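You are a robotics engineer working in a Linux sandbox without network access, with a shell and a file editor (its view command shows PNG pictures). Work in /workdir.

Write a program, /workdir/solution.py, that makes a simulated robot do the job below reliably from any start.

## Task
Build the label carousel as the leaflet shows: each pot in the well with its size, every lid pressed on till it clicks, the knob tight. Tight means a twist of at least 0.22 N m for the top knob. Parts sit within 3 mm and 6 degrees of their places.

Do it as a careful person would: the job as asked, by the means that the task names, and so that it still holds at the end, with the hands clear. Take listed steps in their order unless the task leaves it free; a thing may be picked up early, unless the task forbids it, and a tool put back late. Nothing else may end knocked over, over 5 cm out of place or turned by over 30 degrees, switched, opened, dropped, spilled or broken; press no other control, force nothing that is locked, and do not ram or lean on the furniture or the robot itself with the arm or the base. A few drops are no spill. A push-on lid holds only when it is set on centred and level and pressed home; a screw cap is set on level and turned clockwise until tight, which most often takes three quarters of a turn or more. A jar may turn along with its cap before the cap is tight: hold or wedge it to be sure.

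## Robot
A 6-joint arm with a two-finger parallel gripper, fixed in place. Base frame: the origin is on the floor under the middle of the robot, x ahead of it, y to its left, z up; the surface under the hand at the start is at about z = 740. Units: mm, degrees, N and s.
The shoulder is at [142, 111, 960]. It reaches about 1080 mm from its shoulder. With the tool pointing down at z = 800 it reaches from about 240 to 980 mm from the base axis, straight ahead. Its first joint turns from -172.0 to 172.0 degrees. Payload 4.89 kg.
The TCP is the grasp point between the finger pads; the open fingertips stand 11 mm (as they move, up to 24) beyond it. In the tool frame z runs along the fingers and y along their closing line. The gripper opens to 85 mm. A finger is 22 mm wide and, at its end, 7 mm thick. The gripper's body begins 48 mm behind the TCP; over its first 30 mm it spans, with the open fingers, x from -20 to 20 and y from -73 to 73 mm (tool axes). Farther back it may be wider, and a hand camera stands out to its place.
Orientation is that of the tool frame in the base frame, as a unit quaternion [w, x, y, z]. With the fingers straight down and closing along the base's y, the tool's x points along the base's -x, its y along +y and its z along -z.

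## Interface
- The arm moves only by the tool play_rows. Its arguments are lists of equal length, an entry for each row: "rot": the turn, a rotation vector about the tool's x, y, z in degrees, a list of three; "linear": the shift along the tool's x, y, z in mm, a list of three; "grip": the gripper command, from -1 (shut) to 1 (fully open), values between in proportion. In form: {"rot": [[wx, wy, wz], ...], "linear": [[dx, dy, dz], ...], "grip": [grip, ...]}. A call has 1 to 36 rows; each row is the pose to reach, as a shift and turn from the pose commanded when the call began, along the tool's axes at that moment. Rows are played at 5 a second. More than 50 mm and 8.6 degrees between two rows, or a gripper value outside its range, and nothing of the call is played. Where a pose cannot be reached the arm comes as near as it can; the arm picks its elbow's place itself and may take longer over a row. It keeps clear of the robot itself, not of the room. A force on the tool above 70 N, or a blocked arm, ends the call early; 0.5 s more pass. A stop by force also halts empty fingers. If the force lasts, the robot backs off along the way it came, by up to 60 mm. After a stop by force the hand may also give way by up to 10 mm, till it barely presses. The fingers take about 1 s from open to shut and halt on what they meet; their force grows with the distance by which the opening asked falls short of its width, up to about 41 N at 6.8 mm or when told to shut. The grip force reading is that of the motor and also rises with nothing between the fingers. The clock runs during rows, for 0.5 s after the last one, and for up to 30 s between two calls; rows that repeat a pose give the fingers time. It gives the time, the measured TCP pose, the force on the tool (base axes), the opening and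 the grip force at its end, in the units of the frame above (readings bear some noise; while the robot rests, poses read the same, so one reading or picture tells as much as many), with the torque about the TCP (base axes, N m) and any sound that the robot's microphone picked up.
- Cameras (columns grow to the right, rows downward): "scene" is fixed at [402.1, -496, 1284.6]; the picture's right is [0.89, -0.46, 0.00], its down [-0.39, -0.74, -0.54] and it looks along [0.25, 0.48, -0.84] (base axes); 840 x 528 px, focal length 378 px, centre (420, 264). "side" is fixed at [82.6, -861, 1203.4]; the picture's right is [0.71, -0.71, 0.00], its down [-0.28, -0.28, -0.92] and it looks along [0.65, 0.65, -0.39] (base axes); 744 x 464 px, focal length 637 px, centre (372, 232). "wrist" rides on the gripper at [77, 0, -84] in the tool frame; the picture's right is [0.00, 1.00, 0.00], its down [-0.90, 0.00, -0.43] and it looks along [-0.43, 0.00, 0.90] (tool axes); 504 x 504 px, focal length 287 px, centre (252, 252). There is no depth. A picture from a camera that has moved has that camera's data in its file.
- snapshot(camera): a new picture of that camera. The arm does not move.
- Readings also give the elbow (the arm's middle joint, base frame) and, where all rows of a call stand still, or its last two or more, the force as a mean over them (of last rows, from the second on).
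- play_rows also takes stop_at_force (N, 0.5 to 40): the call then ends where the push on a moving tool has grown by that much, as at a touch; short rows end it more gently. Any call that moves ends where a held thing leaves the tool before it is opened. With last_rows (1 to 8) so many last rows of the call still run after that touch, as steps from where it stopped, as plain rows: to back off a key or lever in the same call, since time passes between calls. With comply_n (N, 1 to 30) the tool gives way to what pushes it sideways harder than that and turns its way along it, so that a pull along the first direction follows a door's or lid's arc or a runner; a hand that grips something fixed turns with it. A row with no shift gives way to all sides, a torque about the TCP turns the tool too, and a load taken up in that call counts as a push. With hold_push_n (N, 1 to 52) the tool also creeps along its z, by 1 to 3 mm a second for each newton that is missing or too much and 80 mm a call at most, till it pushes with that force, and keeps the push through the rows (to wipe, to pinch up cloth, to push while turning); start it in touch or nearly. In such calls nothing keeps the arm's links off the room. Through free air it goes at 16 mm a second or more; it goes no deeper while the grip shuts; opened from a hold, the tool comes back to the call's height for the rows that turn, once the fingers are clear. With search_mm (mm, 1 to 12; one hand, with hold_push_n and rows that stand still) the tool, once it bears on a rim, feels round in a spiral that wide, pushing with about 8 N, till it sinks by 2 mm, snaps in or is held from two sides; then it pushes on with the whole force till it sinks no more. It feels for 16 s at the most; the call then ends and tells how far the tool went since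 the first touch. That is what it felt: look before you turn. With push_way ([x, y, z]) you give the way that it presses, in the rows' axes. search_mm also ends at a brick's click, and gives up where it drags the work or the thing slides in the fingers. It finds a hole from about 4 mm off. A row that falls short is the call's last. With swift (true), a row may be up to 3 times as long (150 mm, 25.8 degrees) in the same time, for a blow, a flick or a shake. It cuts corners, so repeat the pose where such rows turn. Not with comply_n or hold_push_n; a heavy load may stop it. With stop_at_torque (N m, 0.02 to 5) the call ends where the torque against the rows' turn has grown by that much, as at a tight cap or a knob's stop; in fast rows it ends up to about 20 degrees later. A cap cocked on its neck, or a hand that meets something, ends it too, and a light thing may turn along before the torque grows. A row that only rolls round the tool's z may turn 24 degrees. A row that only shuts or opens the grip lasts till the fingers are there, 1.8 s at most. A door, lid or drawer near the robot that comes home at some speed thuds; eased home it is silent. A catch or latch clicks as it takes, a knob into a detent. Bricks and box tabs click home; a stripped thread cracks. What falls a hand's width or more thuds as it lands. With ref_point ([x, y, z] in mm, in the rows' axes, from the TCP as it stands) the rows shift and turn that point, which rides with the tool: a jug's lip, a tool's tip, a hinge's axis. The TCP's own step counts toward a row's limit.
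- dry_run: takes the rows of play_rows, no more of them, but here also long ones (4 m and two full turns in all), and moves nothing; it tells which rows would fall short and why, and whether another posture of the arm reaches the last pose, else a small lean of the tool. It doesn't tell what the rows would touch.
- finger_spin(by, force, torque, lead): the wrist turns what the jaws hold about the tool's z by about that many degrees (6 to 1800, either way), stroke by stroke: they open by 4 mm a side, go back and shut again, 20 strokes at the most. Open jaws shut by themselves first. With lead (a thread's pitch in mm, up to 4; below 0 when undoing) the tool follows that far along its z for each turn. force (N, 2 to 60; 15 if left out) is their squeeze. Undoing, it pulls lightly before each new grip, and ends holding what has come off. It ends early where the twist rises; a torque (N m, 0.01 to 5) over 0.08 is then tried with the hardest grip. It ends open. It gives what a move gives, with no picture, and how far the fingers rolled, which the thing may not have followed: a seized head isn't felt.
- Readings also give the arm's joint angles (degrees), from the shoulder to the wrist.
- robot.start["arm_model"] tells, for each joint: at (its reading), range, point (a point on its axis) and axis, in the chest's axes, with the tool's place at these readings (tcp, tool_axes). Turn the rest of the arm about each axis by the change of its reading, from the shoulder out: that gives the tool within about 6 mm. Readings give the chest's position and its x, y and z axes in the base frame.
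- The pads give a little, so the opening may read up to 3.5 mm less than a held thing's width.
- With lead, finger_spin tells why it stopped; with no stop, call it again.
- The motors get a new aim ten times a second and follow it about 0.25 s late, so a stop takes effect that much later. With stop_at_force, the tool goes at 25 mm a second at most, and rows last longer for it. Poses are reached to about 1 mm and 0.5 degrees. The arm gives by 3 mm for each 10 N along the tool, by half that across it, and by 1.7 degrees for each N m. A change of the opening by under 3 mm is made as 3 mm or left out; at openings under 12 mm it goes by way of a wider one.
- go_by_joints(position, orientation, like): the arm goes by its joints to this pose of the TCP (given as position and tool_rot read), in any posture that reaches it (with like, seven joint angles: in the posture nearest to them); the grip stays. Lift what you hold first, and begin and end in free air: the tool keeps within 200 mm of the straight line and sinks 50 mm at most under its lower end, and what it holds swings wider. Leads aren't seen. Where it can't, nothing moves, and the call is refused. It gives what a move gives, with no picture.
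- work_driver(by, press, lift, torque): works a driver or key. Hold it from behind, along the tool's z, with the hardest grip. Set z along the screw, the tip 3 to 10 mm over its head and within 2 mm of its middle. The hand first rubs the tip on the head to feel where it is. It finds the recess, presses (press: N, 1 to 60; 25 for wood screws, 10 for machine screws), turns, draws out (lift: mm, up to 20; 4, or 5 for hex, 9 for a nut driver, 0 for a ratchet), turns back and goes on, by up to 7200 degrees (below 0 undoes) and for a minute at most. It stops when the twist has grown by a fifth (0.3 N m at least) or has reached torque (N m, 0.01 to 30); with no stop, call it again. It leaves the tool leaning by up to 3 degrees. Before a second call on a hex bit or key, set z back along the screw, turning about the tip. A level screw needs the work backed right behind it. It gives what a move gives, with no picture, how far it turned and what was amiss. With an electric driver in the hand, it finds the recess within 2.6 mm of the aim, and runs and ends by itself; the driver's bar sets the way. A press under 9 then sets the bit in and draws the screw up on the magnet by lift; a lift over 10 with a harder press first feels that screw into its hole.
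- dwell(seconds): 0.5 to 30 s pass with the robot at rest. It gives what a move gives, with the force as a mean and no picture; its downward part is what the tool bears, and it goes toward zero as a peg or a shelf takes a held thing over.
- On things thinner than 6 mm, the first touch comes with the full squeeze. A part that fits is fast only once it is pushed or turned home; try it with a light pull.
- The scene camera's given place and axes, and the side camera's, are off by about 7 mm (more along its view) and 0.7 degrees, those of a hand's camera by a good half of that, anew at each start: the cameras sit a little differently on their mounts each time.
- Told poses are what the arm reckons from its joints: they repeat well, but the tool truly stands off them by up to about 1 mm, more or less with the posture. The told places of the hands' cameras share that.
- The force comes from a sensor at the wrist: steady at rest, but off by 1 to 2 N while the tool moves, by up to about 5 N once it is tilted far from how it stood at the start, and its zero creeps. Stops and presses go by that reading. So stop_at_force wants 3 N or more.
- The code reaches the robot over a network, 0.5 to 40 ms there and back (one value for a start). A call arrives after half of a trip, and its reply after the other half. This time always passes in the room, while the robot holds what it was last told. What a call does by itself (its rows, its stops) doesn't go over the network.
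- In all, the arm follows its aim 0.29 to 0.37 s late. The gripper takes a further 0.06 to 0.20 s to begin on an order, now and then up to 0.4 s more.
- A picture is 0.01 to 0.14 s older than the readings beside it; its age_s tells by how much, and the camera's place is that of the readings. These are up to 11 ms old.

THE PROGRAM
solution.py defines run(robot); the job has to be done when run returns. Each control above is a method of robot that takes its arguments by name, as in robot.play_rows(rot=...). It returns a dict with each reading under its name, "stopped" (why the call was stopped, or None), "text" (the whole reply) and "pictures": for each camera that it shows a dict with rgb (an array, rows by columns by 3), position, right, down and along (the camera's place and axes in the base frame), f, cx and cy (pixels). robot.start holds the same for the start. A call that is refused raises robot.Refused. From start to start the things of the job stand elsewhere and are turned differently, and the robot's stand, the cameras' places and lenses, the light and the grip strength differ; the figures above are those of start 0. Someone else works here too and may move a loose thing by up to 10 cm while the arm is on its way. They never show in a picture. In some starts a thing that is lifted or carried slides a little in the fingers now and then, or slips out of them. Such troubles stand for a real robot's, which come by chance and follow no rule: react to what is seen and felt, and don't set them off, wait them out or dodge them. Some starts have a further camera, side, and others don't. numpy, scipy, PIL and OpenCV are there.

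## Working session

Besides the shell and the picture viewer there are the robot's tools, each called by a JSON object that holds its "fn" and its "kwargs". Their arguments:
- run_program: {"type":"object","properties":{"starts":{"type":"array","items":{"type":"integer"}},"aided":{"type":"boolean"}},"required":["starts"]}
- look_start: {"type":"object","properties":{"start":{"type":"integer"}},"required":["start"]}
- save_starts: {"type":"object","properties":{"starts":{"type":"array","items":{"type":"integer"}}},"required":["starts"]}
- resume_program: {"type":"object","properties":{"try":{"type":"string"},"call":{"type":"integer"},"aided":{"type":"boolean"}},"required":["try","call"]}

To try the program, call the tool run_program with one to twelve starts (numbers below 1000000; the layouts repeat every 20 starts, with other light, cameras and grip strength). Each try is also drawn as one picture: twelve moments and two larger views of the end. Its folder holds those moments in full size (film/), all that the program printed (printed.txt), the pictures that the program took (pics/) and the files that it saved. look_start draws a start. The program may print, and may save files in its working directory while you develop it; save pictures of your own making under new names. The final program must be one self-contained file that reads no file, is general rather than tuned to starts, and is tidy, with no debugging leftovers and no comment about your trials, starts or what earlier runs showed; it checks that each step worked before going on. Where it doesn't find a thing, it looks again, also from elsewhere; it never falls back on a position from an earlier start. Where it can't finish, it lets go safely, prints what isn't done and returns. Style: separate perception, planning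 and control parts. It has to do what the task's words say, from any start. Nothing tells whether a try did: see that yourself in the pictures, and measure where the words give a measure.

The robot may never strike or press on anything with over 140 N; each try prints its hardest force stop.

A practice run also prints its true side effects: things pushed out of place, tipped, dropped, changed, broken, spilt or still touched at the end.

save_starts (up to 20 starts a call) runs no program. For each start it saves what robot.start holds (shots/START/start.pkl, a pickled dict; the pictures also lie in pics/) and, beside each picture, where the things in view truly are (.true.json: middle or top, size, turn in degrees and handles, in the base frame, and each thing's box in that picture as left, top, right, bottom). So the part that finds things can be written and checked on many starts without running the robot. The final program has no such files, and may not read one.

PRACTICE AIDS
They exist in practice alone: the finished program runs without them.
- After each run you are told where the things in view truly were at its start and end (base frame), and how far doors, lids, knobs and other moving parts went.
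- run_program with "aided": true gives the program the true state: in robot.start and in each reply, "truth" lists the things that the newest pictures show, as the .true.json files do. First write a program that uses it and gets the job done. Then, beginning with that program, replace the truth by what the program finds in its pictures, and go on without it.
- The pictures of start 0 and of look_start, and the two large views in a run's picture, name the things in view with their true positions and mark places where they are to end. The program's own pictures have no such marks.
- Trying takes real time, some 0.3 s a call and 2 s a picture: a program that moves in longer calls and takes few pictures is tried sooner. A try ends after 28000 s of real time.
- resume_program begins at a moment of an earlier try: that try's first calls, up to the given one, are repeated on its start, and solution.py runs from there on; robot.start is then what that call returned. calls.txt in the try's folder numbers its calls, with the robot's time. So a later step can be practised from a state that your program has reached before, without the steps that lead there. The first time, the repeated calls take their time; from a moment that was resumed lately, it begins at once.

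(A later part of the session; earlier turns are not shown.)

```bash
cd /workdir; for r in 013_start0 013_start2 012_start0 012_start2 012_start5; do echo "#### $r"; grep -E "===== (lid|upper|coll|knob)|hold_push|track_carousel|find_plate" runs/$r/log.txt | awk '/===== lid/{f=1} f' | cut -c1-175; done
```

```text
#### 013_start0
[ 88  138.5] ===== lid of the blue pot
[104  163.2]   play n6 {'hold_push_n': 28.0} [ 677.1 -266.2  816.    -3.7   -0.2   -0.1] F [-3.87, 4.08, 20.81] Tz 0.0 gap 0.0 31.4 heard: snap
[108  167.9] fit <track_carousel> pics[108] [ 640.4 -222.6  739.4   -4.     0.     0. ] d[ 0.3  0.6  0.  -0.2  0.   0. ] s0.19 (0.0s)
[108  167.9] fit <find_plate> pics[108] [ 632.5 -219.2  737.    -2.     0.     0. ] d[ 2.9 -0.9 -2.4 -2.   0.   0. ] s0.72 (0.0s)
[108  167.9] ===== lid of the green pot
[124  193.7]   play n6 {'hold_push_n': 28.0} [ 591.8 -258.5  816.1   -1.9   -0.    -0.1] F [-1.44, 2.7, 21.05] Tz 0.01 gap 0.0 31.0 heard: snap
[128  198.2] fit <track_carousel> pics[128] [ 632.4 -219.3  739.4   -2.2    0.     0. ] d[-0.1 -0.1  0.  -0.2  0.   0. ] s0.73 (0.0s)
[128  198.2] ===== lid of the red pot
[145  226.2]   play n6 {'hold_push_n': 28.0} [ 673.2 -182.   816.6   -2.2   -0.1    0. ] F [-4.33, 2.6, 21.19] Tz 0.02 gap 0.0 30.8 heard: snap
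[149  230.9] fit <track_carousel> pics[149] [ 628.  -220.3  739.4   -2.8    0.     0. ] d[-4.5 -1.1  0.  -0.8  0.   0. ] s0.25 (0.0s)
[149  230.9] fit <find_plate> pics[149] [ 621.8 -221.9  735.2   -3.3    0.     0. ] d[ 1.5  0.8 -4.1  1.7  0.   0. ] s0.80 (0.0s)
[149  230.9] ===== lid of the yellow pot
[166  259.9]   play n6 {'hold_push_n': 28.0} [ 585.5 -180.5  816.    -3.4   -0.1   -0.1] F [-3.93, 3.06, 21.0] Tz 0.02 gap 0.0 31.0 heard: snap
[170  264.4] fit <track_carousel> pics[170] [ 621.5 -221.9  739.4   -3.2    0.     0. ] d[-0.3  0.   0.   0.   0.   0. ] s0.74 (0.0s)
[170  264.4] ===== upper tier
[187  290.3] ===== collar
[202  311.9] fit <track_carousel> pics[202] [ 621.8 -221.8  804.9   -3.3    0.     0. ] d[-0.   0.1  0.  -0.   0.   0. ] s0.91 (0.0s)
[202  311.9] ===== knob
[214  331.9]   play n8 {'hold_push_n': 4} [ 622.2 -222.   890.6 -153.4   -0.1    0.1] F [-0.1, 0.8, 5.2] Tz 0.03 gap 33.2 37.0
[226  535.6] fit <track_carousel> pics[226] [ 621.6 -221.8  804.9   -3.4    0.     0. ] d[-0.1  0.1  0.  -0.1  0.   0. ] s0.82 (0.0s)
[228  537.2] fit <track_carousel> pics[228] [ 622.  -221.9  804.9   -3.4    0.     0. ] d[ 0.2  0.   0.  -0.2  0.   0. ] s0.89 (0.0s)
[243  559.3] fit <track_carousel> pics[243] [ 621.9 -221.9  804.9   -3.5    0.     0. ] d[ 0.1 -0.   0.  -0.2  0.   0. ] s0.87 (0.0s)
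[258  587.9]   play n5 {'hold_push_n': 8.0, 'search_mm': 3} [ 579.2 -258.8  847.    43.4   -0.2   -0.4] F [-0.15, 0.57, 7.61] Tz -0.02 gap 45.8 23.9 the tool went since the fi
[260  606.5]   play n5 {'hold_push_n': 8.0, 'search_mm': 3} [ 576.9 -256.   846.7   45.9   -0.9    0.3] F [-0.18, 0.82, 6.66] Tz -0.02 gap 45.5 23.3 the tool went since the fi
[265  611.8] fit <track_carousel> pics[265] [ 618.1 -220.7  804.9   -3.8    0.     0. ] d[-3.7  1.2  0.  -0.5  0.   0. ] s0.64 (0.0s)
[281  636.6] fit <track_carousel> pics[281] [ 618.  -221.   804.9   -3.8    0.     0. ] d[-0.1 -0.3  0.  -0.   0.   0. ] s0.90 (0.0s)
[298  661.0] fit <track_carousel> pics[298] [ 618.3 -220.5  804.9   -3.5    0.     0. ] d[0.3 0.2 0.  0.3 0.  0. ] s0.74 (0.0s)
[298  661.0] ===== lid of the pink pot
[314  687.1]   play n6 {'hold_push_n': 28.0} [ 655.9 -263.3  872.2  -48.7   -0.3   -0. ] F [-3.83, 3.7, 20.73] Tz 0.01 gap 0.0 31.2 heard: snap
[318  692.2] fit <track_carousel> pics[318] [ 617.3 -220.6  804.9   -3.6    0.     0. ] d[-0.7  0.   0.   0.2  0.   0. ] s0.83 (0.0s)
[318  692.2] ===== lid of the purple pot
[335  719.7]   play n6 {'hold_push_n': 28.0} [ 576.3 -256.7  872.3   41.     0.     0. ] F [-3.35, 2.91, 21.49] Tz 0.0 gap 0.0 30.4 heard: snap
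[339  724.4] fit <track_carousel> pics[339] [ 617.4 -220.8  804.9   -3.6    0.     0. ] d[-0.6 -0.1  0.   0.2  0.   0. ] s0.82 (0.0s)
[339  724.4] ===== lid of the teal pot
[356  752.3]   play n6 {'hold_push_n': 28.0} [ 661.  -184.3  872.4   41.1    0.1   -0.2] F [-4.61, 3.18, 21.01] Tz 0.02 gap 0.0 30.9 heard: snap
[360  757.4] fit <track_carousel> pics[360] [ 617.5 -220.9  804.9   -3.6    0.     0. ] d[-0.5 -0.2  0.   0.2  0.   0. ] s0.83 (0.0s)
[360  757.4] ===== lid of the orange pot
[389  801.7]   play n6 {'hold_push_n': 28.0} [ 582.  -180.2  872.2  -49.     0.    -0.3] F [-3.74, 3.49, 21.33] Tz 0.01 gap 0.0 30.7 heard: snap
[393  806.4] fit <track_carousel> pics[393] [ 617.5 -220.9  804.9   -3.6    0.     0. ] d[-0.6 -0.2  0.   0.2  0.   0. ] s0.80 (0.0s)
#### 013_start2
[ 88  138.7] ===== lid of the blue pot
[104  163.2]   play n6 {'hold_push_n': 28.0} [ 628.9 -430.7  815.6   -1.7   -0.5   -0.2] F [-2.94, 3.22, 20.99] Tz 0.03 gap 0.0 29.6 heard: snap
[108  167.8] fit <track_carousel> pics[108] [ 586.1 -385.4  740.2   -2.3    0.     0. ] d[-4.5  3.5  0.  -0.6  0.   0. ] s0.21 (0.0s)
[108  167.8] fit <find_plate> pics[108] [ 576.7 -383.6  740.1    0.2    0.     0. ] d[-0.5 -0.4 -0.2  0.2  0.   0. ] s0.78 (0.0s)
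[108  167.8] ===== lid of the green pot
[124  193.2]   play n6 {'hold_push_n': 28.0} [ 538.5 -424.   815.5    0.2   -0.5   -0.1] F [-1.92, 3.13, 20.95] Tz 0.0 gap 0.0 29.4 heard: snap
[128  197.6] fit <track_carousel> pics[128] [ 576.7 -383.7  740.2    0.2    0.     0. ] d[-0.  -0.1  0.   0.   0.   0. ] s0.73 (0.0s)
[128  197.6] ===== lid of the red pot
[144  222.5]   play n6 {'hold_push_n': 28.0} [ 616.8 -344.8  815.8    0.2   -0.3   -0.2] F [-3.22, 2.98, 21.23] Tz 0.03 gap 0.0 29.5 heard: snap
[148  227.2] fit <track_carousel> pics[148] [ 572.6 -384.5  740.2   -0.3    0.     0. ] d[-4.1 -0.9  0.  -0.4  0.   0. ] s0.75 (0.0s)
[148  227.2] ===== lid of the yellow pot
[165  254.4]   play n6 {'hold_push_n': 28.0} [ 533.5 -345.7  815.7    0.    -0.3   -0.3] F [-2.81, 3.78, 21.18] Tz 0.03 gap 0.0 30.0 heard: snap
[169  258.8] fit <track_carousel> pics[169] [ 572.7 -384.3  740.2   -0.2    0.     0. ] d[0.1 0.2 0.  0.1 0.  0. ] s0.73 (0.0s)
[169  258.8] ===== upper tier
[186  284.3] ===== collar
[201  305.5] fit <track_carousel> pics[201] [ 572.9 -385.   805.7   -0.4    0.     0. ] d[ 0.3 -0.5  0.  -0.1  0.   0. ] s0.92 (0.0s)
[201  305.5] ===== knob
[213  325.5]   play n8 {'hold_push_n': 4} [ 572.4 -384.3  890.7 -150.2   -0.     0.1] F [-1.8, -0.3, 4.8] Tz 0.06 gap 33.5 30.6
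[224  499.5] fit <track_carousel> pics[224] [ 572.9 -384.7  805.7   -0.5    0.     0. ] d[ 0.3 -0.2  0.  -0.2  0.   0. ] s0.83 (0.0s)
[226  501.1] fit <track_carousel> pics[226] [ 573.  -384.5  805.7   -0.5    0.     0. ] d[ 0.3 -0.1  0.  -0.2  0.   0. ] s0.89 (0.0s)
[241  522.7] fit <track_carousel> pics[241] [ 572.9 -384.6  805.7   -0.5    0.     0. ] d[ 0.3 -0.1  0.  -0.2  0.   0. ] s0.91 (0.0s)
[256  561.3]   play n5 {'hold_push_n': 8.0, 'search_mm': 3} [ 536.2 -424.9  847.6   44.2   -2.3    0.3] F [0.11, 0.01, 6.79] Tz 0.04 gap 45.2 18.2 the tool went since the firs
[261  567.0] fit <track_carousel> pics[261] [ 575.7 -385.3  805.7    0.7    0.     0. ] d[ 3.  -0.8  0.   1.   0.   0. ] s0.68 (0.0s)
[277  591.7] fit <track_carousel> pics[277] [ 575.7 -385.3  805.7    0.8    0.     0. ] d[ 0.  -0.1  0.   0.2  0.   0. ] s0.85 (0.0s)
[293  614.6] fit <track_carousel> pics[293] [ 575.3 -384.8  805.7    1.1    0.     0. ] d[-0.3  0.5  0.   0.4  0.   0. ] s0.68 (0.0s)
[293  614.6] ===== lid of the pink pot
[309  641.5]   play n6 {'hold_push_n': 28.0} [ 616.9 -424.7  871.9  -44.2   -0.2   -0.3] F [-3.67, 3.52, 21.31] Tz 0.04 gap 0.0 29.4 heard: snap
[313  646.6] fit <track_carousel> pics[313] [ 575.3 -385.4  805.7    1.     0.     0. ] d[-0.4 -0.1  0.   0.3  0.   0. ] s0.80 (0.0s)
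[313  646.6] ===== lid of the purple pot
[343  688.4] fit <track_carousel> pics[343] [ 575.3 -385.5  805.7    1.     0.     0. ] d[-0.4 -0.2  0.   0.3  0.   0. ] s0.82 (0.0s)
[343  688.4] ===== lid of the teal pot
[372  730.6]   play n6 {'hold_push_n': 28.0} [ 615.6 -345.4  872.    46.2   -0.5   -0.2] F [-3.93, 3.6, 21.32] Tz 0.03 gap 0.0 29.9 heard: snap
[376  735.6] fit <track_carousel> pics[376] [ 575.1 -385.6  805.7    0.9    0.     0. ] d[-0.6 -0.3  0.   0.3  0.   0. ] s0.80 (0.0s)
[376  735.6] ===== lid of the orange pot
[405  779.6]   play n6 {'hold_push_n': 28.0} [ 536.4 -346.9  872.   -44.8   -0.4   -0.1] F [-3.23, 3.68, 21.34] Tz 0.02 gap 0.0 29.7 heard: snap
[409  784.2] fit <track_carousel> pics[409] [ 575.1 -385.4  805.7    0.9    0.     0. ] d[-0.6 -0.1  0.   0.2  0.   0. ] s0.77 (0.0s)
#### 012_start0
[ 88  137.3] ===== lid of the blue pot
[104  162.3]   play n8 {'hold_push_n': 26.0} [ 676.7 -265.7  816.    -3.7   -0.    -0.3] F [-2.66, 2.2, 20.64] Tz 0.0 gap 32.9 4.7 heard: snap
[108  167.0] fit <track_carousel> pics[108] [ 640.4 -223.2  739.1   -3.8    0.     0. ] d[ 0.8 -0.1  0.  -0.1  0.   0. ] s0.57 (0.0s)
[108  167.0] ===== lid of the green pot
[124  192.3]   play n8 {'hold_push_n': 26.0} [ 599.  -260.2  815.5   -4.    -0.1   -0.2] F [-2.4, 1.88, 20.69] Tz 0.01 gap 32.9 4.2 heard: snap
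[128  196.2] fit <track_carousel> pics[128] [ 638.4 -223.8  739.1   -3.6    0.     0. ] d[-1.9 -0.5  0.   0.2  0.   0. ] s0.53 (0.0s)
[128  196.2] ===== lid of the red pot
[145  224.2]   play n8 {'hold_push_n': 26.0} [ 681.8 -187.7  815.5   -3.7   -0.    -0.2] F [-2.03, 1.09, 21.05] Tz 0.0 gap 32.9 4.2 heard: snap
[149  228.3] fit <track_carousel> pics[149] [ 640.6 -223.3  739.1   -3.9    0.     0. ] d[ 2.1  0.5  0.  -0.3  0.   0. ] s0.60 (0.0s)
[149  228.3] ===== lid of the yellow pot
[166  256.4]   play n8 {'hold_push_n': 26.0} [ 605.6 -182.1  815.6   -3.9    0.1   -0.2] F [-4.18, 2.39, 22.68] Tz 0.02 gap 30.4 8.2 heard: snap
[170  260.4] fit <track_carousel> pics[170] [ 638.7 -223.6  739.1   -4.     0.     0. ] d[-1.9 -0.3  0.  -0.1  0.   0. ] s0.73 (0.0s)
[186  283.3]   play n8 {'hold_push_n': 26.0} [ 604.5 -183.   815.3   -3.9    0.1   -0.5] F [-3.21, 1.74, 21.39] Tz 0.02 gap 32.9 4.0
[188  287.4]   play n8 {'hold_push_n': 38.0} [ 605.  -183.2  815.5   -4.     0.2   -0.6] F [-2.89, 2.14, 31.76] Tz -0.02 gap 30.8 13.8
[190  292.2]   play n8 {'hold_push_n': 50.0} [ 604.9 -182.8  815.2   -4.    -0.    -0.6] F [-5.91, 3.4, 41.68] Tz 0.0 gap 31.5 10.5
[194  296.3] fit <track_carousel> pics[194] [ 638.4 -223.5  739.1   -3.9    0.     0. ] d[-0.3  0.1  0.   0.1  0.   0. ] s0.70 (0.0s)
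[210  319.4]   play n8 {'hold_push_n': 26.0} [ 604.1 -182.8  815.2   -4.    -0.    -0.7] F [-2.19, 1.56, 22.27] Tz 0.0 gap 30.4 4.0
[212  322.8]   play n8 {'hold_push_n': 38.0} [ 603.8 -182.8  815.2   -4.     0.3   -0.6] F [-4.62, 2.08, 30.59] Tz -0.02 gap 31.1 7.2
[214  326.2]   play n8 {'hold_push_n': 50.0} [ 604.1 -182.7  815.1   -4.     0.3   -0.6] F [-6.11, 2.37, 40.05] Tz 0.0 gap 31.5 9.4
[218  330.3] fit <track_carousel> pics[218] [ 638.5 -223.5  739.1   -4.1    0.     0. ] d[ 0.1  0.   0.  -0.2  0.   0. ] s0.68 (0.0s)
[234  353.2]   play n8 {'hold_push_n': 26.0} [ 604.5 -182.7  815.3   -3.9   -0.    -0.1] F [-2.3, 1.73, 21.42] Tz 0.0 gap 32.9 3.8
[236  357.4]   play n8 {'hold_push_n': 38.0} [ 604.7 -183.   815.3   -3.9    0.1   -0.5] F [-2.47, 1.47, 32.07] Tz -0.01 gap 32.5 6.6
[238  361.5]   play n8 {'hold_push_n': 50.0} [ 605.7 -182.7  814.9   -3.8   -0.    -0.2] F [-4.34, 2.68, 41.78] Tz -0.01 gap 31.5 9.8
[242  365.6] fit <track_carousel> pics[242] [ 638.7 -223.4  739.1   -3.9    0.     0. ] d[0.2 0.1 0.  0.1 0.  0. ] s0.70 (0.0s)
[258  388.7]   play n8 {'hold_push_n': 26.0} [ 604.4 -182.5  815.4   -3.9   -0.1   -0.3] F [-3.16, 1.6, 21.48] Tz 0.0 gap 32.9 4.0
[260  392.9]   play n8 {'hold_push_n': 38.0} [ 605.1 -182.5  815.4   -3.9   -0.1   -0.5] F [-2.6, 2.35, 31.75] Tz -0.02 gap 31.1 11.8
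[262  396.3]   play n8 {'hold_push_n': 50.0} [ 604.9 -183.   815.3   -3.9    0.1   -0.6] F [-5.14, 2.96, 40.85] Tz 0.01 gap 30.8 9.7
[266  400.4] fit <track_carousel> pics[266] [ 638.8 -223.6  739.1   -3.9    0.     0. ] d[ 0.1 -0.2  0.   0.1  0.   0. ] s0.71 (0.0s)
[282  423.5]   play n8 {'hold_push_n': 26.0} [ 604.1 -183.1  815.6   -3.9   -0.    -0.6] F [-2.59, 2.3, 21.44] Tz 0.01 gap 33.2 4.0
[284  427.6]   play n8 {'hold_push_n': 38.0} [ 605.  -183.1  815.5   -3.9   -0.2   -0.5] F [-2.65, 2.81, 31.81] Tz -0.02 gap 31.5 6.8
[286  431.7]   play n8 {'hold_push_n': 50.0} [ 605.4 -183.2  814.8   -3.9   -0.    -0.6] F [-4.24, 3.34, 41.6] Tz -0.01 gap 31.5 9.4
[290  435.8] fit <track_carousel> pics[290] [ 638.7 -223.7  739.1   -4.     0.     0. ] d[-0.1 -0.   0.  -0.2  0.   0. ] s0.71 (0.0s)
[306  458.7]   play n8 {'hold_push_n': 26.0} [ 604.5 -182.5  815.3   -3.9    0.1   -0.5] F [-3.03, 1.69, 21.35] Tz 0.01 gap 32.9 4.7
[308  462.9]   play n8 {'hold_push_n': 38.0} [ 604.7 -182.7  815.3   -3.9   -0.    -0.5] F [-2.98, 2.08, 31.97] Tz 0.0 gap 31.1 11.3
[310  466.3]   play n8 {'hold_push_n': 50.0} [ 605.  -182.9  815.4   -3.9    0.1   -0.5] F [-4.35, 2.04, 40.85] Tz 0.0 gap 30.8 8.4
#### 012_start2
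[ 90  139.9] ===== lid of the blue pot
[106  164.1]   play n8 {'hold_push_n': 26.0} [ 629.5 -430.7  815.5   -1.9   -0.    -0.2] F [-2.28, 2.24, 21.18] Tz 0.02 gap 33.2 5.1 heard: snap
[110  168.1] fit <track_carousel> pics[110] [ 590.8 -388.9  739.6   -1.7    0.     0. ] d[ 0.9 -0.2  0.  -0.1  0.   0. ] s0.55 (0.0s)
[110  168.1] ===== lid of the green pot
[126  193.1]   play n8 {'hold_push_n': 26.0} [ 550.7 -428.5  815.    -1.9   -0.1   -0.3] F [-2.47, 1.3, 20.98] Tz 0.03 gap 32.8 4.1 heard: snap
[130  196.9] fit <track_carousel> pics[130] [ 589.  -389.3  739.6   -1.5    0.     0. ] d[-1.8 -0.4  0.   0.2  0.   0. ] s0.58 (0.0s)
[130  196.9] ===== lid of the red pot
[146  221.8]   play n8 {'hold_push_n': 26.0} [ 629.4 -352.1  815.2   -1.5   -0.1   -0.2] F [-2.33, 1.61, 20.73] Tz 0.01 gap 32.8 3.9 heard: snap
[150  226.4] fit <track_carousel> pics[150] [ 590.8 -388.5  739.6   -1.7    0.     0. ] d[ 1.8  0.8  0.  -0.2  0.   0. ] s0.61 (0.0s)
[150  226.4] ===== lid of the yellow pot
[167  253.8]   play n8 {'hold_push_n': 26.0} [ 553.8 -348.1  815.3   -1.8   -0.1   -0.1] F [-3.35, 2.42, 22.22] Tz 0.01 gap 30.4 9.6 heard: snap
[171  257.8] fit <track_carousel> pics[171] [ 588.9 -389.   739.6   -1.7    0.     0. ] d[-1.9 -0.5  0.   0.   0.   0. ] s0.68 (0.0s)
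[187  279.9]   play n8 {'hold_push_n': 26.0} [ 552.4 -349.6  815.1   -1.8   -0.    -0.3] F [-2.15, 1.92, 21.24] Tz 0.02 gap 32.8 3.4
[189  283.9]   play n8 {'hold_push_n': 38.0} [ 553.1 -349.7  814.6   -1.7   -0.    -0.5] F [-1.42, 3.18, 31.81] Tz 0.01 gap 31.6 6.9
[191  287.9]   play n8 {'hold_push_n': 50.0} [ 553.6 -349.8  813.5   -1.8   -0.    -0.5] F [-2.38, 4.55, 42.05] Tz 0.01 gap 37.6 1.7
[195  291.9] fit <track_carousel> pics[195] [ 588.9 -388.9  739.6   -1.8    0.     0. ] d[-0.   0.2  0.  -0.1  0.   0. ] s0.71 (0.0s)
[211  313.2]   play n8 {'hold_push_n': 26.0} [ 552.4 -349.5  814.9   -1.8   -0.    -0.3] F [-2.2, 2.26, 21.34] Tz 0.02 gap 32.8 4.0
[213  317.4]   play n8 {'hold_push_n': 38.0} [ 553.3 -350.1  814.8   -1.7    0.2   -0.5] F [-1.43, 2.97, 32.05] Tz 0.0 gap 30.4 6.6
[215  321.5]   play n8 {'hold_push_n': 50.0} [ 553.2 -350.3  798.6   -1.8   -0.2   -0.1] F [-1.84, 2.16, 36.1] Tz 0.01 gap 56.0 8.3
[219  326.6] fit <track_carousel> pics[219] [ 589.3 -389.   739.6   -1.6    0.     0. ] d[ 0.4 -0.1  0.   0.1  0.   0. ] s0.73 (0.0s)
[235  348.6]   play n8 {'hold_push_n': 26.0} [ 553.3 -349.1  815.3   -1.8   -0.    -0.5] F [-2.16, 2.59, 21.76] Tz 0.02 gap 30.8 9.6
[237  352.0]   play n8 {'hold_push_n': 38.0} [ 553.8 -349.4  815.4   -1.8    0.1   -0.5] F [-2.89, 2.91, 31.1] Tz 0.0 gap 30.0 6.9
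[239  355.3]   play n8 {'hold_push_n': 50.0} [ 554.1 -350.   814.9   -1.8    0.1   -0.6] F [-3.8, 3.72, 41.26] Tz 0.02 gap 30.8 9.7
[243  359.4] fit <track_carousel> pics[243] [ 589.  -389.1  739.6   -1.7    0.     0. ] d[-0.3 -0.1  0.  -0.   0.   0. ] s0.71 (0.0s)
[259  381.3]   play n8 {'hold_push_n': 26.0} [ 552.7 -350.2  815.1   -1.8   -0.    -0.2] F [-2.31, 2.58, 21.49] Tz 0.02 gap 32.8 4.2
[261  385.6]   play n8 {'hold_push_n': 38.0} [ 553.1 -350.1  815.    -1.7   -0.1   -0.5] F [-1.74, 3.14, 32.23] Tz 0.02 gap 31.2 10.1
[263  388.9]   play n8 {'hold_push_n': 50.0} [ 553.2 -350.4  814.7   -1.8   -0.    -0.3] F [-3.67, 3.83, 40.65] Tz 0.01 gap 31.2 9.3
[267  393.1] fit <track_carousel> pics[267] [ 589.  -389.   739.6   -1.7    0.     0. ] d[-0.   0.1  0.   0.   0.   0. ] s0.71 (0.0s)
[283  415.0]   play n8 {'hold_push_n': 26.0} [ 552.8 -349.6  815.2   -1.7   -0.1   -0.5] F [-2.02, 2.18, 21.41] Tz 0.0 gap 32.8 4.0
[285  419.0]   play n8 {'hold_push_n': 38.0} [ 553.1 -349.9  815.    -1.8   -0.2   -0.6] F [-2.71, 3.16, 31.67] Tz 0.0 gap 31.2 12.2
[287  423.0]   play n8 {'hold_push_n': 50.0} [ 553.5 -349.9  815.1   -1.8    0.1   -0.7] F [-4.41, 4.63, 41.46] Tz 0.0 gap 31.2 9.8
[291  427.0] fit <track_carousel> pics[291] [ 589.1 -389.2  739.6   -1.7    0.     0. ] d[ 0.1 -0.2  0.  -0.   0.   0. ] s0.70 (0.0s)
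[307  449.6]   play n8 {'hold_push_n': 26.0} [ 552.7 -349.8  815.2   -1.7   -0.1   -0.2] F [-2.64, 2.1, 21.31] Tz 0.02 gap 32.8 3.9
[309  453.7]   play n8 {'hold_push_n': 38.0} [ 552.9 -350.   815.1   -1.7   -0.2   -0.6] F [-1.84, 3.01, 32.33] Tz 0.02 gap 31.2 8.6
[311  457.1]   play n8 {'hold_push_n': 50.0} [ 553.3 -350.2  814.8   -1.7   -0.1   -0.5] F [-3.76, 3.62, 40.67] Tz 0.01 gap 31.6 9.3
#### 012_start5
[ 88  135.4] ===== lid of the blue pot
[104  158.8]   play n8 {'hold_push_n': 26.0} [417.  540.6 815.1  88.3   0.2  -0.2] F [-1.77, -1.44, 21.04] Tz 0.01 gap 32.8 4.3 heard: snap
[108  163.4] fit <track_carousel> pics[108] [375.  504.1 739.9  88.    0.    0. ] d[ 0.2  1.7  0.  -0.1  0.   0. ] s0.55 (0.0s)
[108  163.4] ===== lid of the green pot
[124  188.0]   play n8 {'hold_push_n': 26.0} [414.3 464.  815.5  87.8   0.1   0.1] F [-2.5, -1.91, 21.2] Tz 0.01 gap 30.5 8.6 heard: snap
[128  191.9] fit <track_carousel> pics[128] [375.3 502.1 739.9  87.9   0.    0. ] d[ 0.3 -2.1  0.  -0.1  0.   0. ] s0.80 (0.0s)
[144  213.6]   play n8 {'hold_push_n': 26.0} [414.5 461.6 815.4  87.9   0.2  -0.2] F [-2.31, -2.37, 21.91] Tz 0.0 gap 31.1 10.0
[146  216.9]   play n8 {'hold_push_n': 38.0} [414.5 461.7 815.1  87.9   0.3  -0. ] F [-3.76, -2.97, 31.17] Tz 0.0 gap 30.5 6.6
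[148  221.2]   play n8 {'hold_push_n': 50.0} [414.8 462.2 814.9  88.1   0.3  -0. ] F [-5.54, -3.84, 41.8] Tz -0.01 gap 31.6 9.1
[152  225.2] fit <track_carousel> pics[152] [375.2 502.1 739.9  88.    0.    0. ] d[-0.1 -0.   0.   0.1  0.   0. ] s0.72 (0.0s)
[168  247.1]   play n8 {'hold_push_n': 26.0} [414.6 461.8 815.5  88.2   0.4  -0.1] F [-2.16, -1.82, 22.15] Tz 0.01 gap 30.8 9.6
[170  251.6]   play n8 {'hold_push_n': 38.0} [414.5 462.7 815.3  88.1   0.3  -0. ] F [-4.2, -4.09, 31.03] Tz 0.01 gap 31.6 9.6
[172  255.5]   play n8 {'hold_push_n': 50.0} [415.  462.3 815.2  88.1   0.5   0.2] F [-5.36, -5.64, 39.15] Tz -0.02 gap 30.8 10.3
[176  259.5] fit <track_carousel> pics[176] [375.5 502.1 739.9  87.9   0.    0. ] d[ 0.2  0.   0.  -0.1  0.   0. ] s0.78 (0.0s)
[192  280.6]   play n8 {'hold_push_n': 26.0} [415.  462.3 815.3  88.4   0.2  -0.1] F [-1.5, -2.24, 21.97] Tz 0.02 gap 30.8 9.5
[194  284.0]   play n8 {'hold_push_n': 38.0} [416.  462.1 815.1  88.3   0.4   0.1] F [-3.25, -2.14, 31.41] Tz 0.03 gap 30.5 6.6
[196  287.3]   play n8 {'hold_push_n': 50.0} [416.1 462.5 814.8  88.2   0.2   0.1] F [-3.61, -4.28, 41.3] Tz 0.0 gap 30.8 8.8
[200  291.3] fit <track_carousel> pics[200] [375.4 502.2 739.9  88.1   0.    0. ] d[-0.1  0.1  0.   0.2  0.   0. ] s0.78 (0.0s)
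[218  314.5]   play n8 {'hold_push_n': 26.0} [415.4 462.1 815.6  87.7   0.3  -0. ] F [-2.33, -1.91, 21.86] Tz 0.02 gap 30.8 9.8
[220  317.9]   play n8 {'hold_push_n': 38.0} [416.2 461.9 815.4  87.7   0.6   0.1] F [-2.51, -2.59, 31.28] Tz 0.01 gap 30.0 5.9
[222  321.2]   play n8 {'hold_push_n': 50.0} [416.5 462.3 815.   87.7   0.5   0.2] F [-4.04, -3.32, 41.38] Tz 0.02 gap 30.8 9.4
[226  325.2] fit <track_carousel> pics[226] [375.7 502.1 739.9  87.8   0.    0. ] d[ 0.3 -0.1  0.  -0.2  0.   0. ] s0.77 (0.0s)
[242  346.3]   play n8 {'hold_push_n': 26.0} [415.3 462.3 814.8  88.3   0.1   0.2] F [-3.27, -1.42, 21.67] Tz 0.03 gap 31.6 4.3
[244  349.6]   play n8 {'hold_push_n': 38.0} [415.8 462.2 815.   88.1   0.2   0.2] F [-3.51, -1.89, 31.77] Tz -0.02 gap 30.8 7.3
[246  354.2]   play n8 {'hold_push_n': 50.0} [416.5 462.3 800.8  88.2   0.3  -0.3] F [-1.58, -1.64, 34.4] Tz 0.01 gap 50.1 15.3
[250  358.9] fit <track_carousel> pics[250] [375.8 502.1 739.9  87.9   0.    0. ] d[ 0.2 -0.   0.   0.1  0.   0. ] s0.69 (0.0s)
[264  385.4]   play n5 {'hold_push_n': 8.0, 'search_mm': 3} [411.3 463.4 804.9  89.   -0.1  -0.7] F [-0.17, 1.86, 6.95] Tz 0.01 gap 50.7 24.4 the tool went since the first tou
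[270  394.6]   play n8 {'hold_push_n': 26.0} [414.3 462.4 815.5  88.1   0.2  -0.3] F [-1.96, -2.01, 21.83] Tz 0.02 gap 30.5 8.8
[272  397.9]   play n8 {'hold_push_n': 38.0} [415.1 462.3 815.4  88.1   0.2  -0.1] F [-3.84, -1.87, 31.22] Tz 0.02 gap 30.0 6.2
[274  401.2]   play n8 {'hold_push_n': 50.0} [415.4 462.4 815.1  88.1   0.2  -0.1] F [-3.67, -3.42, 41.21] Tz 0.02 gap 30.8 8.9
```

```bash
cd /workdir; awk '/===== purple pot/,/===== teal pot/' runs/013_start0/log.txt | cut -c1-330; echo; awk '/===== purple pot/,/===== teal pot/' runs/013_start2/log.txt | cut -c1-330 | tail -n 22; echo;  awk '/===== lid of the purple pot/,/===== lid of the teal pot/' runs/013_start2/log.txt | cut -c1-230 | tail -n 22
```

```text
[243  559.3] ===== purple pot
[244  562.7]   play n13  [577.7  17.5 892.8  -3.3  -0.2   0. ] F [0.03, 0.56, -0.28] Tz 0.01 gap 59.8 0.1
[245  562.7]   snap wrist
[245  562.7] update unsure:  (0.0s)
[245  562.7] plan_grasp purple pot at [625.1  14.4 742.5   0.    0.    0. ] -> [625.1  14.4 780.   41.7   0.    0. ] open 60.0 room 83.5 (0.1s)
[246  565.2]   play n8  [625.2  14.4 813.9  41.5   0.2   0.3] F [-0.21, 0.37, 0.15] Tz 0.01 gap 59.8 0.1
[247  565.2]   snap wrist
[247  565.2] fit <measure> pics[245, 247] [625.   14.6 742.9   0.   -0.1  -0. ] d[-0.1  0.2  0.4  0.  -0.1 -0. ] s0.88 (0.0s)
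[247  565.2] fit <measure> pics[245, 247] [624.8  14.6 743.4   0.    0.    0. ] d[-0.2 -0.   0.   0.   0.   0. ] s0.88 (0.0s)
[247  565.2] fit <measure> pics[247] [624.9  14.6 743.4   0.    0.    0. ] d[0.1 0.  0.  0.  0.  0. ] s0.89 (0.0s)
[248  568.1]   play n11 {'stop_at_force': 4.0} [625.3  14.4 780.6  41.5  -0.1  -0.1] F [-0.01, 0.42, 0.21] Tz 0.02 gap 59.8 0.0
[249  570.4]   play n1  [625.3  14.4 780.8  41.5  -0.1  -0.1] F [0.02, 0.19, 0.51] Tz 0.01 gap 45.8 24.0
[250  570.4]   snap wrist
[250  570.4] fit <close_on> pics[250] [625.2  14.4 743.4   0.    0.    0. ] d[ 0.3 -0.2  0.   0.   0.   0. ] s1.00 (0.0s)
[250  570.4] fit <pose_in_hand> pics[250] [ -0.1  -0.4 -37.5   0.    0.    0.5] d[-0.1 -0.  -0.2  0.  -0.1  0.4] s0.98 (0.0s)
[250  570.4] close_on purple pot True hold [  0.   -0.3 -37.3   0.    0.1   0.1] (0.0s)
[251  573.5]   play n12  [ 569.  -138.3  877.7   41.5   -0.1   -0.1] F [0.2, 1.3, -0.8] Tz 0.0 gap 45.8 23.7
[252  576.5]   play n11  [ 579.9 -259.1  866.8   41.5   -0.1   -0.1] F [0.29, 0.65, -0.33] Tz 0.0 gap 45.8 23.7
[253  576.5]   snap wrist
[253  576.5] fit <pose_in_hand> pics[253] [ -0.6  -0.2 -35.7   0.    0.1  -0.2] d[-0.5  0.1  1.8  0.   0.1 -0.7] s0.92 (0.0s)
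[253  576.5] check_hold SLID hold [ -0.5  -0.2 -35.5   0.    0.2  -0.6] (0.0s)
[254  578.2]   play n5  [ 580.6 -258.1  864.8   41.5   -0.5    0.1] F [0.04, 0.66, 0.07] Tz 0.0 gap 45.8 23.3
[255  578.2]   snap wrist
[255  578.2] fit <pose_in_hand> pics[255] [ -0.7  -0.2 -35.4   0.    0.2  -0.3] d[-0.1  0.   0.3  0.   0.1 -0.1] s0.92 (0.0s)
[255  578.2] height_over 20.4 off [0.4 0.3] (0.0s)
[256  580.4]   play n10 {'stop_at_force': 4.0} [ 580.5 -258.1  847.    41.5   -0.5    0.1] F [0.0, 0.6, 1.4] Tz 0.0 gap 45.8 24.0 stopped in row 8: the force on the tool changed by as much as was asked; the commanded pose now lies on the row's line, as far along as the tool got
[257  581.5]   play n2  [ 580.5 -258.1  846.9   41.5   -0.4    0.2] F [-0.4, 0.9, 5.2] Tz 0.03 gap 45.8 23.5
[257  581.5] height_over 2.5 off [0.2 0.3] (0.0s)
[258  587.9]   play n5 {'hold_push_n': 8.0, 'search_mm': 3} [ 579.2 -258.8  847.    43.4   -0.2   -0.4] F [-0.15, 0.57, 7.61] Tz -0.02 gap 45.8 23.9 the tool went since the first touch: [-1.5, -0.5, 0.2] stopped in row 5: it sank and bears again, or is held from two sides; the commanded pose is now the measured one
[259  589.0]   play n2  [ 579.1 -258.7  848.2   43.4   -0.2   -0.3] F [-0.5, 0.4, -0.5] Tz -0.01 gap 45.8 23.6
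[259  589.0] height_over 3.8 off [-0.8 -0.1] (0.0s)
[260  606.5]   play n5 {'hold_push_n': 8.0, 'search_mm': 3} [ 576.9 -256.   846.7   45.9   -0.9    0.3] F [-0.18, 0.82, 6.66] Tz -0.02 gap 45.5 23.3 the tool went since the first touch: [-2.5, 2.7, -0.1]
[261  607.6]   play n2  [ 576.9 -255.8  846.8   45.8   -1.2    0.4] F [-4.4, -6.4, 0.7] Tz -0.03 gap 45.5 23.6
[261  607.6] height_over 2.4 off [-3.5  2.2] (0.0s)
[262  609.2]   play n1  [ 576.9 -255.8  846.8   45.9   -1.2    0.4] F [-0.37, 0.13, 0.05] Tz 0.0 gap 60.5 0.1
[263  610.5]   play n3  [ 577.9 -253.6  879.    45.9   -0.5    0. ] F [-0.54, 0.43, -0.56] Tz -0.02 gap 60.5 0.1
[264  611.8]   play n3  [ 569.3 -270.   899.1   41.9    0.7   -0.1] F [-0.28, 0.66, -0.29] Tz -0.02 gap 60.5 0.1
[265  611.8]   snap wrist
[265  611.8] fit <track_carousel> pics[265] [ 618.1 -220.7  804.9   -3.8    0.     0. ] d[-3.7  1.2  0.  -0.5  0.   0. ] s0.64 (0.0s)
[265  611.8] fit <inspect> pics[265] [ 576.5 -257.1  809.1   41.2   -1.6    0.2] d[ 0.6  0.4  0.2  0.  -1.6  0.2] s0.98 (0.0s)
[265  611.8] fit <inspect> pics[265] [ 576.7 -256.   808.9   41.2    0.     0. ] d[0.2 1.1 0.  0.  0.  0. ] s0.96 (0.0s)
[265  611.8] inspect purple pot seat [-38.9 -38.   69.5  45.    0.    0. ] off [0.7 1.6] (0.1s)
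[265  611.8] ===== teal pot

[251  539.5] fit <pose_in_hand> pics[251] [ -0.5  -0.1 -36.7  -0.    0.1  -0.2] d[-0.4  0.2  2.   0.   0.2 -0.9] s0.93 (0.0s)
[251  539.5] check_hold SLID hold [ -0.6  -0.1 -35.6  -0.    0.   -1. ] (0.0s)
[252  541.2]   play n5  [ 533.7 -423.3  865.3   44.8   -0.9    0.6] F [0.18, 0.06, -0.72] Tz 0.02 gap 45.6 18.7
[253  541.2]   snap wrist
[253  541.2] fit <pose_in_hand> pics[253] [ -0.7   0.  -36.2  -0.    0.2  -0.4] d[-0.2  0.1  0.6  0.   0.1 -0.1] s0.93 (0.0s)
[253  541.2] height_over 19.9 off [ 0.1 -0.5] (0.0s)
[254  543.4]   play n10 {'stop_at_force': 4.0} [ 533.8 -422.9  848.1   44.8   -0.9    0.6] F [0.0, -0.1, 0.2] Tz 0.02 gap 45.6 19.4 stopped in row 8: the force on the tool changed by as much as was asked; the commanded pose now lies on the row's line, as far along as the tool got
[255  544.4]   play n2  [ 533.8 -423.   848.1   44.8   -0.8    0.8] F [-0.5, 0.6, 4.0] Tz 0.03 gap 45.6 18.9
[255  544.4] height_over 2.7 off [ 0.1 -0.1] (0.0s)
[256  561.3]   play n5 {'hold_push_n': 8.0, 'search_mm': 3} [ 536.2 -424.9  847.6   44.2   -2.3    0.3] F [0.11, 0.01, 6.79] Tz 0.04 gap 45.2 18.2 the tool went since the first touch: [2.5, -2.0, -0.5]
[257  562.4]   play n2  [ 535.9 -424.6  847.5   44.2   -2.2    0.3] F [0.1, 0.0, 4.6] Tz 0.01 gap 45.2 18.6
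[257  562.4] height_over 2.2 off [ 2.5 -2.6] (0.0s)
[257  562.4] height_over 2.2 off [ 2.5 -2.6] (0.0s)
[258  564.1]   play n1  [ 535.8 -424.5  847.6   44.2   -2.3    0.3] F [0.06, -0.15, -0.3] Tz 0.01 gap 60.4 0.0
[259  565.4]   play n3  [ 535.8 -424.4  877.6   44.2   -2.2    0.3] F [-0.37, 0.07, -0.42] Tz 0.01 gap 60.4 0.0
[260  567.0]   play n5  [ 521.6 -434.2  898.3   44.6   -0.3   -0.2] F [-0.34, 0.42, -0.44] Tz 0.01 gap 60.4 0.1
[261  567.0]   snap wrist
[261  567.0] fit <track_carousel> pics[261] [ 575.7 -385.3  805.7    0.7    0.     0. ] d[ 3.  -0.8  0.   1.   0.   0. ] s0.68 (0.0s)
[261  567.0] fit <inspect> pics[261] [ 536.9 -425.3  809.3   45.7   -1.3    0.2] d[ 0.3  0.1 -0.4  0.  -1.3  0.2] s0.94 (0.0s)
[261  567.0] fit <inspect> pics[261] [ 536.9 -424.5  809.7   45.7    0.     0. ] d[-0.   0.8  0.   0.   0.   0. ] s0.94 (0.0s)
[261  567.0] inspect purple pot seat [-39.3 -38.8  69.5  45.    0.    0. ] off [0.3 0.8] (0.1s)
[261  567.0] ===== teal pot

[332  671.1]   snap wrist
[332  671.1] fit <close_on> pics[332] [ 654.7 -625.4  744.2   30.8    0.     0. ] d[ 0.2 -0.3  0.   0.   0.   0. ] s1.00 (0.0s)
[332  671.1] fit <pose_in_hand> pics[332] [  0.3  -0.3 -23.5  -0.   -0.3  -0.4] d[ 0.1  0.  -0.1  0.   0.1 -0.2] s1.00 (0.0s)
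[332  671.1] close_on lid True hold [  0.2  -0.3 -23.4  -0.   -0.4  -0.2] (0.1s)
[333  675.4]   play n18  [ 537.1 -424.   882.3   45.8    0.2    0.3] F [-0.03, -0.02, -0.61] Tz 0.0 gap 51.1 18.8
[334  675.4]   snap wrist
[334  675.4] fit <pose_in_hand> pics[334] [  0.2  -0.3 -23.5  -0.   -0.3  -0.4] d[-0. -0.  0.  0.  0.  0.] s0.99 (0.0s)
[334  675.4] height_over 20.2 off [0.4 0.5] (0.0s)
[335  677.7]   play n10 {'stop_at_force': 4.0} [ 537.1 -424.7  863.9   45.8    0.1    0.3] F [0.5, -0.1, 0.7] Tz 0.02 gap 51.1 19.2 stopped in row 8: the force on the tool changed by as much as was asked; the commanded pose now li
[336  678.8]   play n2  [ 537.2 -424.9  863.8   45.8    0.1    0.3] F [0.1, 0.4, 6.0] Tz 0.01 gap 51.1 19.4
[336  678.8] height_over 1.7 off [ 0.5 -0.4] (0.0s)
[336  678.8] height_over 1.7 off [ 0.5 -0.4] (0.0s)
[336  678.8] height_over 1.7 off [ 0.5 -0.4] (0.0s)
[337  680.2]   play n1  [ 537.2 -424.9  863.9   45.8    0.2    0.3] F [0.31, 0.02, -0.3] Tz 0.02 gap 63.6 0.0 heard: snap
[338  681.5]   play n3  [ 536.9 -424.1  880.3   45.8    0.2    0.3] F [0.29, 0.13, -0.8] Tz -0.02 gap 63.6 0.1
[339  683.2]   play n1  [ 537.  -424.1  880.3   45.8    0.2    0.3] F [0.39, 0.06, -1.04] Tz -0.02 gap 0.0 30.1
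[340  684.9]   play n7 {'stop_at_force': 4.0} [ 537.3 -424.3  873.9   45.8    0.1    0.3] F [0.4, 0.0, 0.6] Tz 0.02 gap 0.0 29.6 stopped in row 6: the force on the tool changed by as much as was asked; the commanded pose now lies 
[341  686.1]   play n3  [ 537.2 -423.9  887.3   45.8    0.2    0.3] F [-0.02, 0.07, -0.68] Tz 0.01 gap 0.0 30.5
[342  688.4]   play n8  [ 517.4 -386.1  975.4    0.5   -0.1    0.2] F [0.14, 0.2, -0.53] Tz 0.0 gap 84.8 0.0
[343  688.4]   snap wrist
[343  688.4] fit <track_carousel> pics[343] [ 575.3 -385.5  805.7    1.     0.     0. ] d[-0.4 -0.2  0.   0.3  0.   0. ] s0.82 (0.0s)
[343  688.4] ===== lid of the teal pot
```

```bash
cd /workdir; awk '/===== knob/,/===== pink pot/' runs/013_start0/log.txt | cut -c1-400 | tail -n 32; echo; awk '/===== knob/,/===== pink pot/' runs/013_start2/log.txt | cut -c1-400 | tail -n 28
```

```text
[209  321.5] fit <pose_in_hand> pics[209] [ -0.5  -0.4 -26.6   0.   -0.   -2.2] d[-0.6  0.1  1.6  0.  -0.  -2.1] s0.96 (0.0s)
[209  321.5] close_on knob True hold [  0.1  -0.5 -28.2   0.   -0.   -0.1] (0.1s)
[210  326.1]   play n19  [ 621.3 -221.7  909.6   -3.2    0.     0.1] F [0.01, 0.46, -0.61] Tz 0.0 gap 33.9 39.0
[211  326.1]   snap wrist
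[211  326.1] fit <pose_in_hand> pics[211] [ -0.8  -0.4 -26.1   0.   -0.   -1.7] d[-0.3 -0.   0.5  0.   0.   0.5] s0.87 (0.0s)
[211  326.1] height_over 16.0 off [-0.4 -0.3] (0.0s)
[212  328.4]   play n9 {'stop_at_force': 4.0} [ 621.8 -221.5  891.3   -3.2    0.     0.1] F [-0.2, 0.6, 0.4] Tz -0.01 gap 33.9 39.4 stopped in row 8: the force on the tool changed by as much as was asked; the commanded pose now lies on the row's line, as far along as the tool got
[213  329.5]   play n2  [ 621.8 -221.5  891.3   -3.2    0.     0. ] F [-0.9, 1.2, 4.7] Tz 0.01 gap 33.9 40.2
[213  329.5] height_over -2.3 off [ 0.1 -0.1] (0.0s)
[213  329.5] height_over -2.3 off [ 0.1 -0.1] (0.0s)
[213  329.5] height_over -2.3 off [ 0.1 -0.1] (0.0s)
[214  331.9]   play n8 {'hold_push_n': 4} [ 622.2 -222.   890.6 -153.4   -0.1    0.1] F [-0.1, 0.8, 5.2] Tz 0.03 gap 33.2 37.0
[215  333.2]   play n3  [ 622.  -221.8  892.5 -153.2   -0.     0.1] F [-0.14, 0.78, 0.01] Tz 0.0 gap 33.2 37.3
[216  334.3]   play n2  [ 621.7 -221.8  890.8 -153.2   -0.     0.1] F [-0.4, 1.7, 3.2] Tz 0.01 gap 33.2 36.9
[217  389.1]   fing n0 {'by': 720, 'force': 30, 'torque': 0.4, 'lead': 1.25} [ 622.3 -221.4  889.  -152.8    0.3   -0.2] F [-0.54, 0.3, 0.19] Tz 0.01 gap 50.0 0.0 fingers rolled: 720.0 strokes: 5
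[218  445.4]   fing n0 {'by': 720, 'force': 30, 'torque': 0.4, 'lead': 1.25} [ 622.6 -221.5  887.9 -152.3    0.1    0.1] F [-0.01, 0.3, -0.9] Tz 0.0 gap 48.6 0.0 fingers rolled: 720.0 strokes: 5
[219  502.3]   fing n0 {'by': 720, 'force': 30, 'torque': 0.4, 'lead': 1.25} [ 621.9 -221.8  886.1 -152.     0.4   -0. ] F [-0.18, 0.42, -0.07] Tz 0.01 gap 49.3 0.1 fingers rolled: 720.0 strokes: 5
[220  527.9]   fing n0 {'by': 720, 'force': 30, 'torque': 0.4, 'lead': 1.25} [ 621.7 -220.7  886.3  -36.4    0.3    0.3] F [0.02, 0.69, 0.0] Tz 0.0 gap 49.3 0.0 fingers rolled: 59.0 strokes: 3 stopped: the twist at the wrist rose to the torque asked for
[221  530.1]   play n1  [ 621.6 -220.8  886.3  -36.4    0.2    0.3] F [-0.09, 0.35, 0.41] Tz -0.02 gap 32.9 40.8
[222  531.1]   play n10 {'stop_at_torque': 0.35} [ 621.7 -220.8  886.3  -36.8    0.2    0.3] F [0.1, 0.4, 0.4] Tz -0.11 gap 33.2 40.6 stopped in row 3: the torque grew by the amount asked; the commanded pose is now the measured one
[223  532.2]   play n1  [ 621.7 -220.8  886.3  -36.4    0.2    0.3] F [0.0, 0.63, 0.33] Tz -0.01 gap 50.0 0.1
[224  533.5]   play n3  [ 622.  -220.8  916.8  -36.4    0.2    0.3] F [-0.26, 0.8, -0.24] Tz -0.01 gap 50.0 0.0
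[225  535.6]   play n7  [ 606.4 -220.9  947.6   -2.7    0.     0.1] F [-0.03, 0.24, -0.54] Tz -0.01 gap 50.0 0.0
[226  535.6]   snap wrist
[226  535.6] fit <track_carousel> pics[226] [ 621.6 -221.8  804.9   -3.4    0.     0. ] d[-0.1  0.1  0.  -0.1  0.   0. ] s0.82 (0.0s)
[226  535.6] fit <inspect> pics[226] [ 622.8 -222.1  855.7   -3.3   -0.5   -2.5] d[ 1.1 -0.1 -1.6  0.  -0.5 -2.5] s0.81 (0.0s)
[226  535.6] fit <inspect> pics[226] [ 621.5 -221.8  857.4   -3.3    0.     0. ] d[-1.3  0.3  0.   0.   0.   0. ] s0.73 (0.0s)
[226  535.6] inspect knob seat [ -0.2   0.1 118.    0.    0.    0. ] off [-0.2  0.1] (0.1s)
[227  537.2]   play n4  [ 564.  -219.1  974.9   -2.7    0.     0.1] F [-0.59, 0.63, -0.28] Tz -0.01 gap 85.0 0.1
[228  537.2]   snap wrist
[228  537.2] fit <track_carousel> pics[228] [ 622.  -221.9  804.9   -3.4    0.     0. ] d[ 0.2  0.   0.  -0.2  0.   0. ] s0.89 (0.0s)
[228  537.2] ===== pink pot

[210  319.8]   snap wrist
[210  319.8] fit <pose_in_hand> pics[210] [ -0.7  -0.2 -26.7  -0.   -0.1  -2.3] d[-0.5  0.   0.7  0.  -0.   0.5] s0.76 (0.0s)
[210  319.8] height_over 15.5 off [ 0.5 -0.4] (0.0s)
[211  322.1]   play n9 {'stop_at_force': 4.0} [ 573.7 -384.2  891.    -0.3    0.1   -0.1] F [0.1, -0.5, 0.5] Tz 0.03 gap 33.5 30.5 stopped in row 8: the force on the tool changed by as much as was asked; the commanded pose now lies on the row's line, as far along as the tool got
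[212  323.2]   play n2  [ 573.7 -384.2  891.    -0.3    0.1   -0.1] F [-0.7, 0.4, 4.3] Tz 0.03 gap 33.5 30.0
[212  323.2] height_over -3.8 off [1.2 0.1] (0.0s)
[212  323.2] height_over -3.8 off [1.2 0.1] (0.0s)
[212  323.2] height_over -3.8 off [1.2 0.1] (0.0s)
[213  325.5]   play n8 {'hold_push_n': 4} [ 572.4 -384.3  890.7 -150.2   -0.     0.1] F [-1.8, -0.3, 4.8] Tz 0.06 gap 33.5 30.6
[214  326.8]   play n3  [ 572.4 -384.3  890.7 -150.3   -0.     0.1] F [-0.84, -2.25, -3.48] Tz 0.05 gap 33.5 30.4
[215  327.9]   play n2  [ 572.4 -384.3  890.7 -150.3   -0.     0.1] F [-1.6, -1.6, 0.3] Tz 0.03 gap 33.5 30.1
[216  382.1]   fing n0 {'by': 720, 'force': 30, 'torque': 0.4, 'lead': 1.25} [ 572.5 -384.1  888.6 -150.1   -0.4   -0.1] F [-0.08, 0.41, -0.25] Tz 0.02 gap 50.4 0.0 fingers rolled: 720.0 strokes: 5
[217  437.3]   fing n0 {'by': 720, 'force': 30, 'torque': 0.4, 'lead': 1.25} [ 573.  -384.3  886.4 -150.3   -0.3    0.3] F [0.07, -0.01, -0.1] Tz 0.01 gap 50.4 0.1 fingers rolled: 720.0 strokes: 5
[218  489.9]   fing n0 {'by': 720, 'force': 30, 'torque': 0.4, 'lead': 1.25} [ 573.2 -384.   885.2 -141.     0.1    0.1] F [0.05, -0.06, -0.45] Tz 0.01 gap 50.0 0.1 fingers rolled: 534.0 strokes: 5 stopped: the twist at the wrist rose to the torque asked for
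[219  491.3]   play n1  [ 573.2 -384.   885.3 -141.     0.1    0.1] F [-0.06, -0.14, 0.04] Tz -0.02 gap 32.8 40.1
[220  492.3]   play n10 {'stop_at_torque': 0.35} [ 573.2 -383.9  885.2 -142.6    0.1    0.1] F [0.7, -0.1, -0.2] Tz -0.45 gap 32.8 39.5 stopped in row 3: the torque grew by the amount asked; the commanded pose is now the measured one
[221  493.6]   play n1  [ 573.2 -383.9  885.2 -141.5    0.1    0.1] F [0.04, 0.04, -0.69] Tz 0.02 gap 50.0 0.0
[222  494.9]   play n3  [ 572.9 -383.9  915.5 -141.5    0.1    0.1] F [-0.21, -0.24, -0.53] Tz 0.01 gap 50.0 0.1
[223  499.5]   play n20  [ 557.  -385.1  948.1    0.6    0.1   -0.1] F [-0.01, -0.29, -0.8] Tz 0.01 gap 50.0 0.1
[224  499.5]   snap wrist
[224  499.5] fit <track_carousel> pics[224] [ 572.9 -384.7  805.7   -0.5    0.     0. ] d[ 0.3 -0.2  0.  -0.2  0.   0. ] s0.83 (0.0s)
[224  499.5] fit <inspect> pics[224] [ 570.6 -383.   860.5   -0.3    2.5    1.9] d[-2.   1.4  2.3  0.   2.5  1.9] s0.66 (0.0s)
[224  499.5] fit <inspect> pics[224] [ 572.5 -384.   858.2   -0.3    0.     0. ] d[ 1.8 -0.9  0.   0.   0.   0. ] s0.70 (0.0s)
[224  499.5] inspect knob seat [ -0.2   0.5 118.   -0.    0.    0. ] off [-0.2  0.5] (0.1s)
[225  501.1]   play n4  [ 514.5 -384.7  976.     0.6    0.1   -0.1] F [-0.29, 0.39, -0.58] Tz 0.0 gap 85.2 0.0
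[226  501.1]   snap wrist
[226  501.1] fit <track_carousel> pics[226] [ 573.  -384.5  805.7   -0.5    0.     0. ] d[ 0.3 -0.1  0.  -0.2  0.   0. ] s0.89 (0.0s)
[226  501.1] ===== pink pot
```

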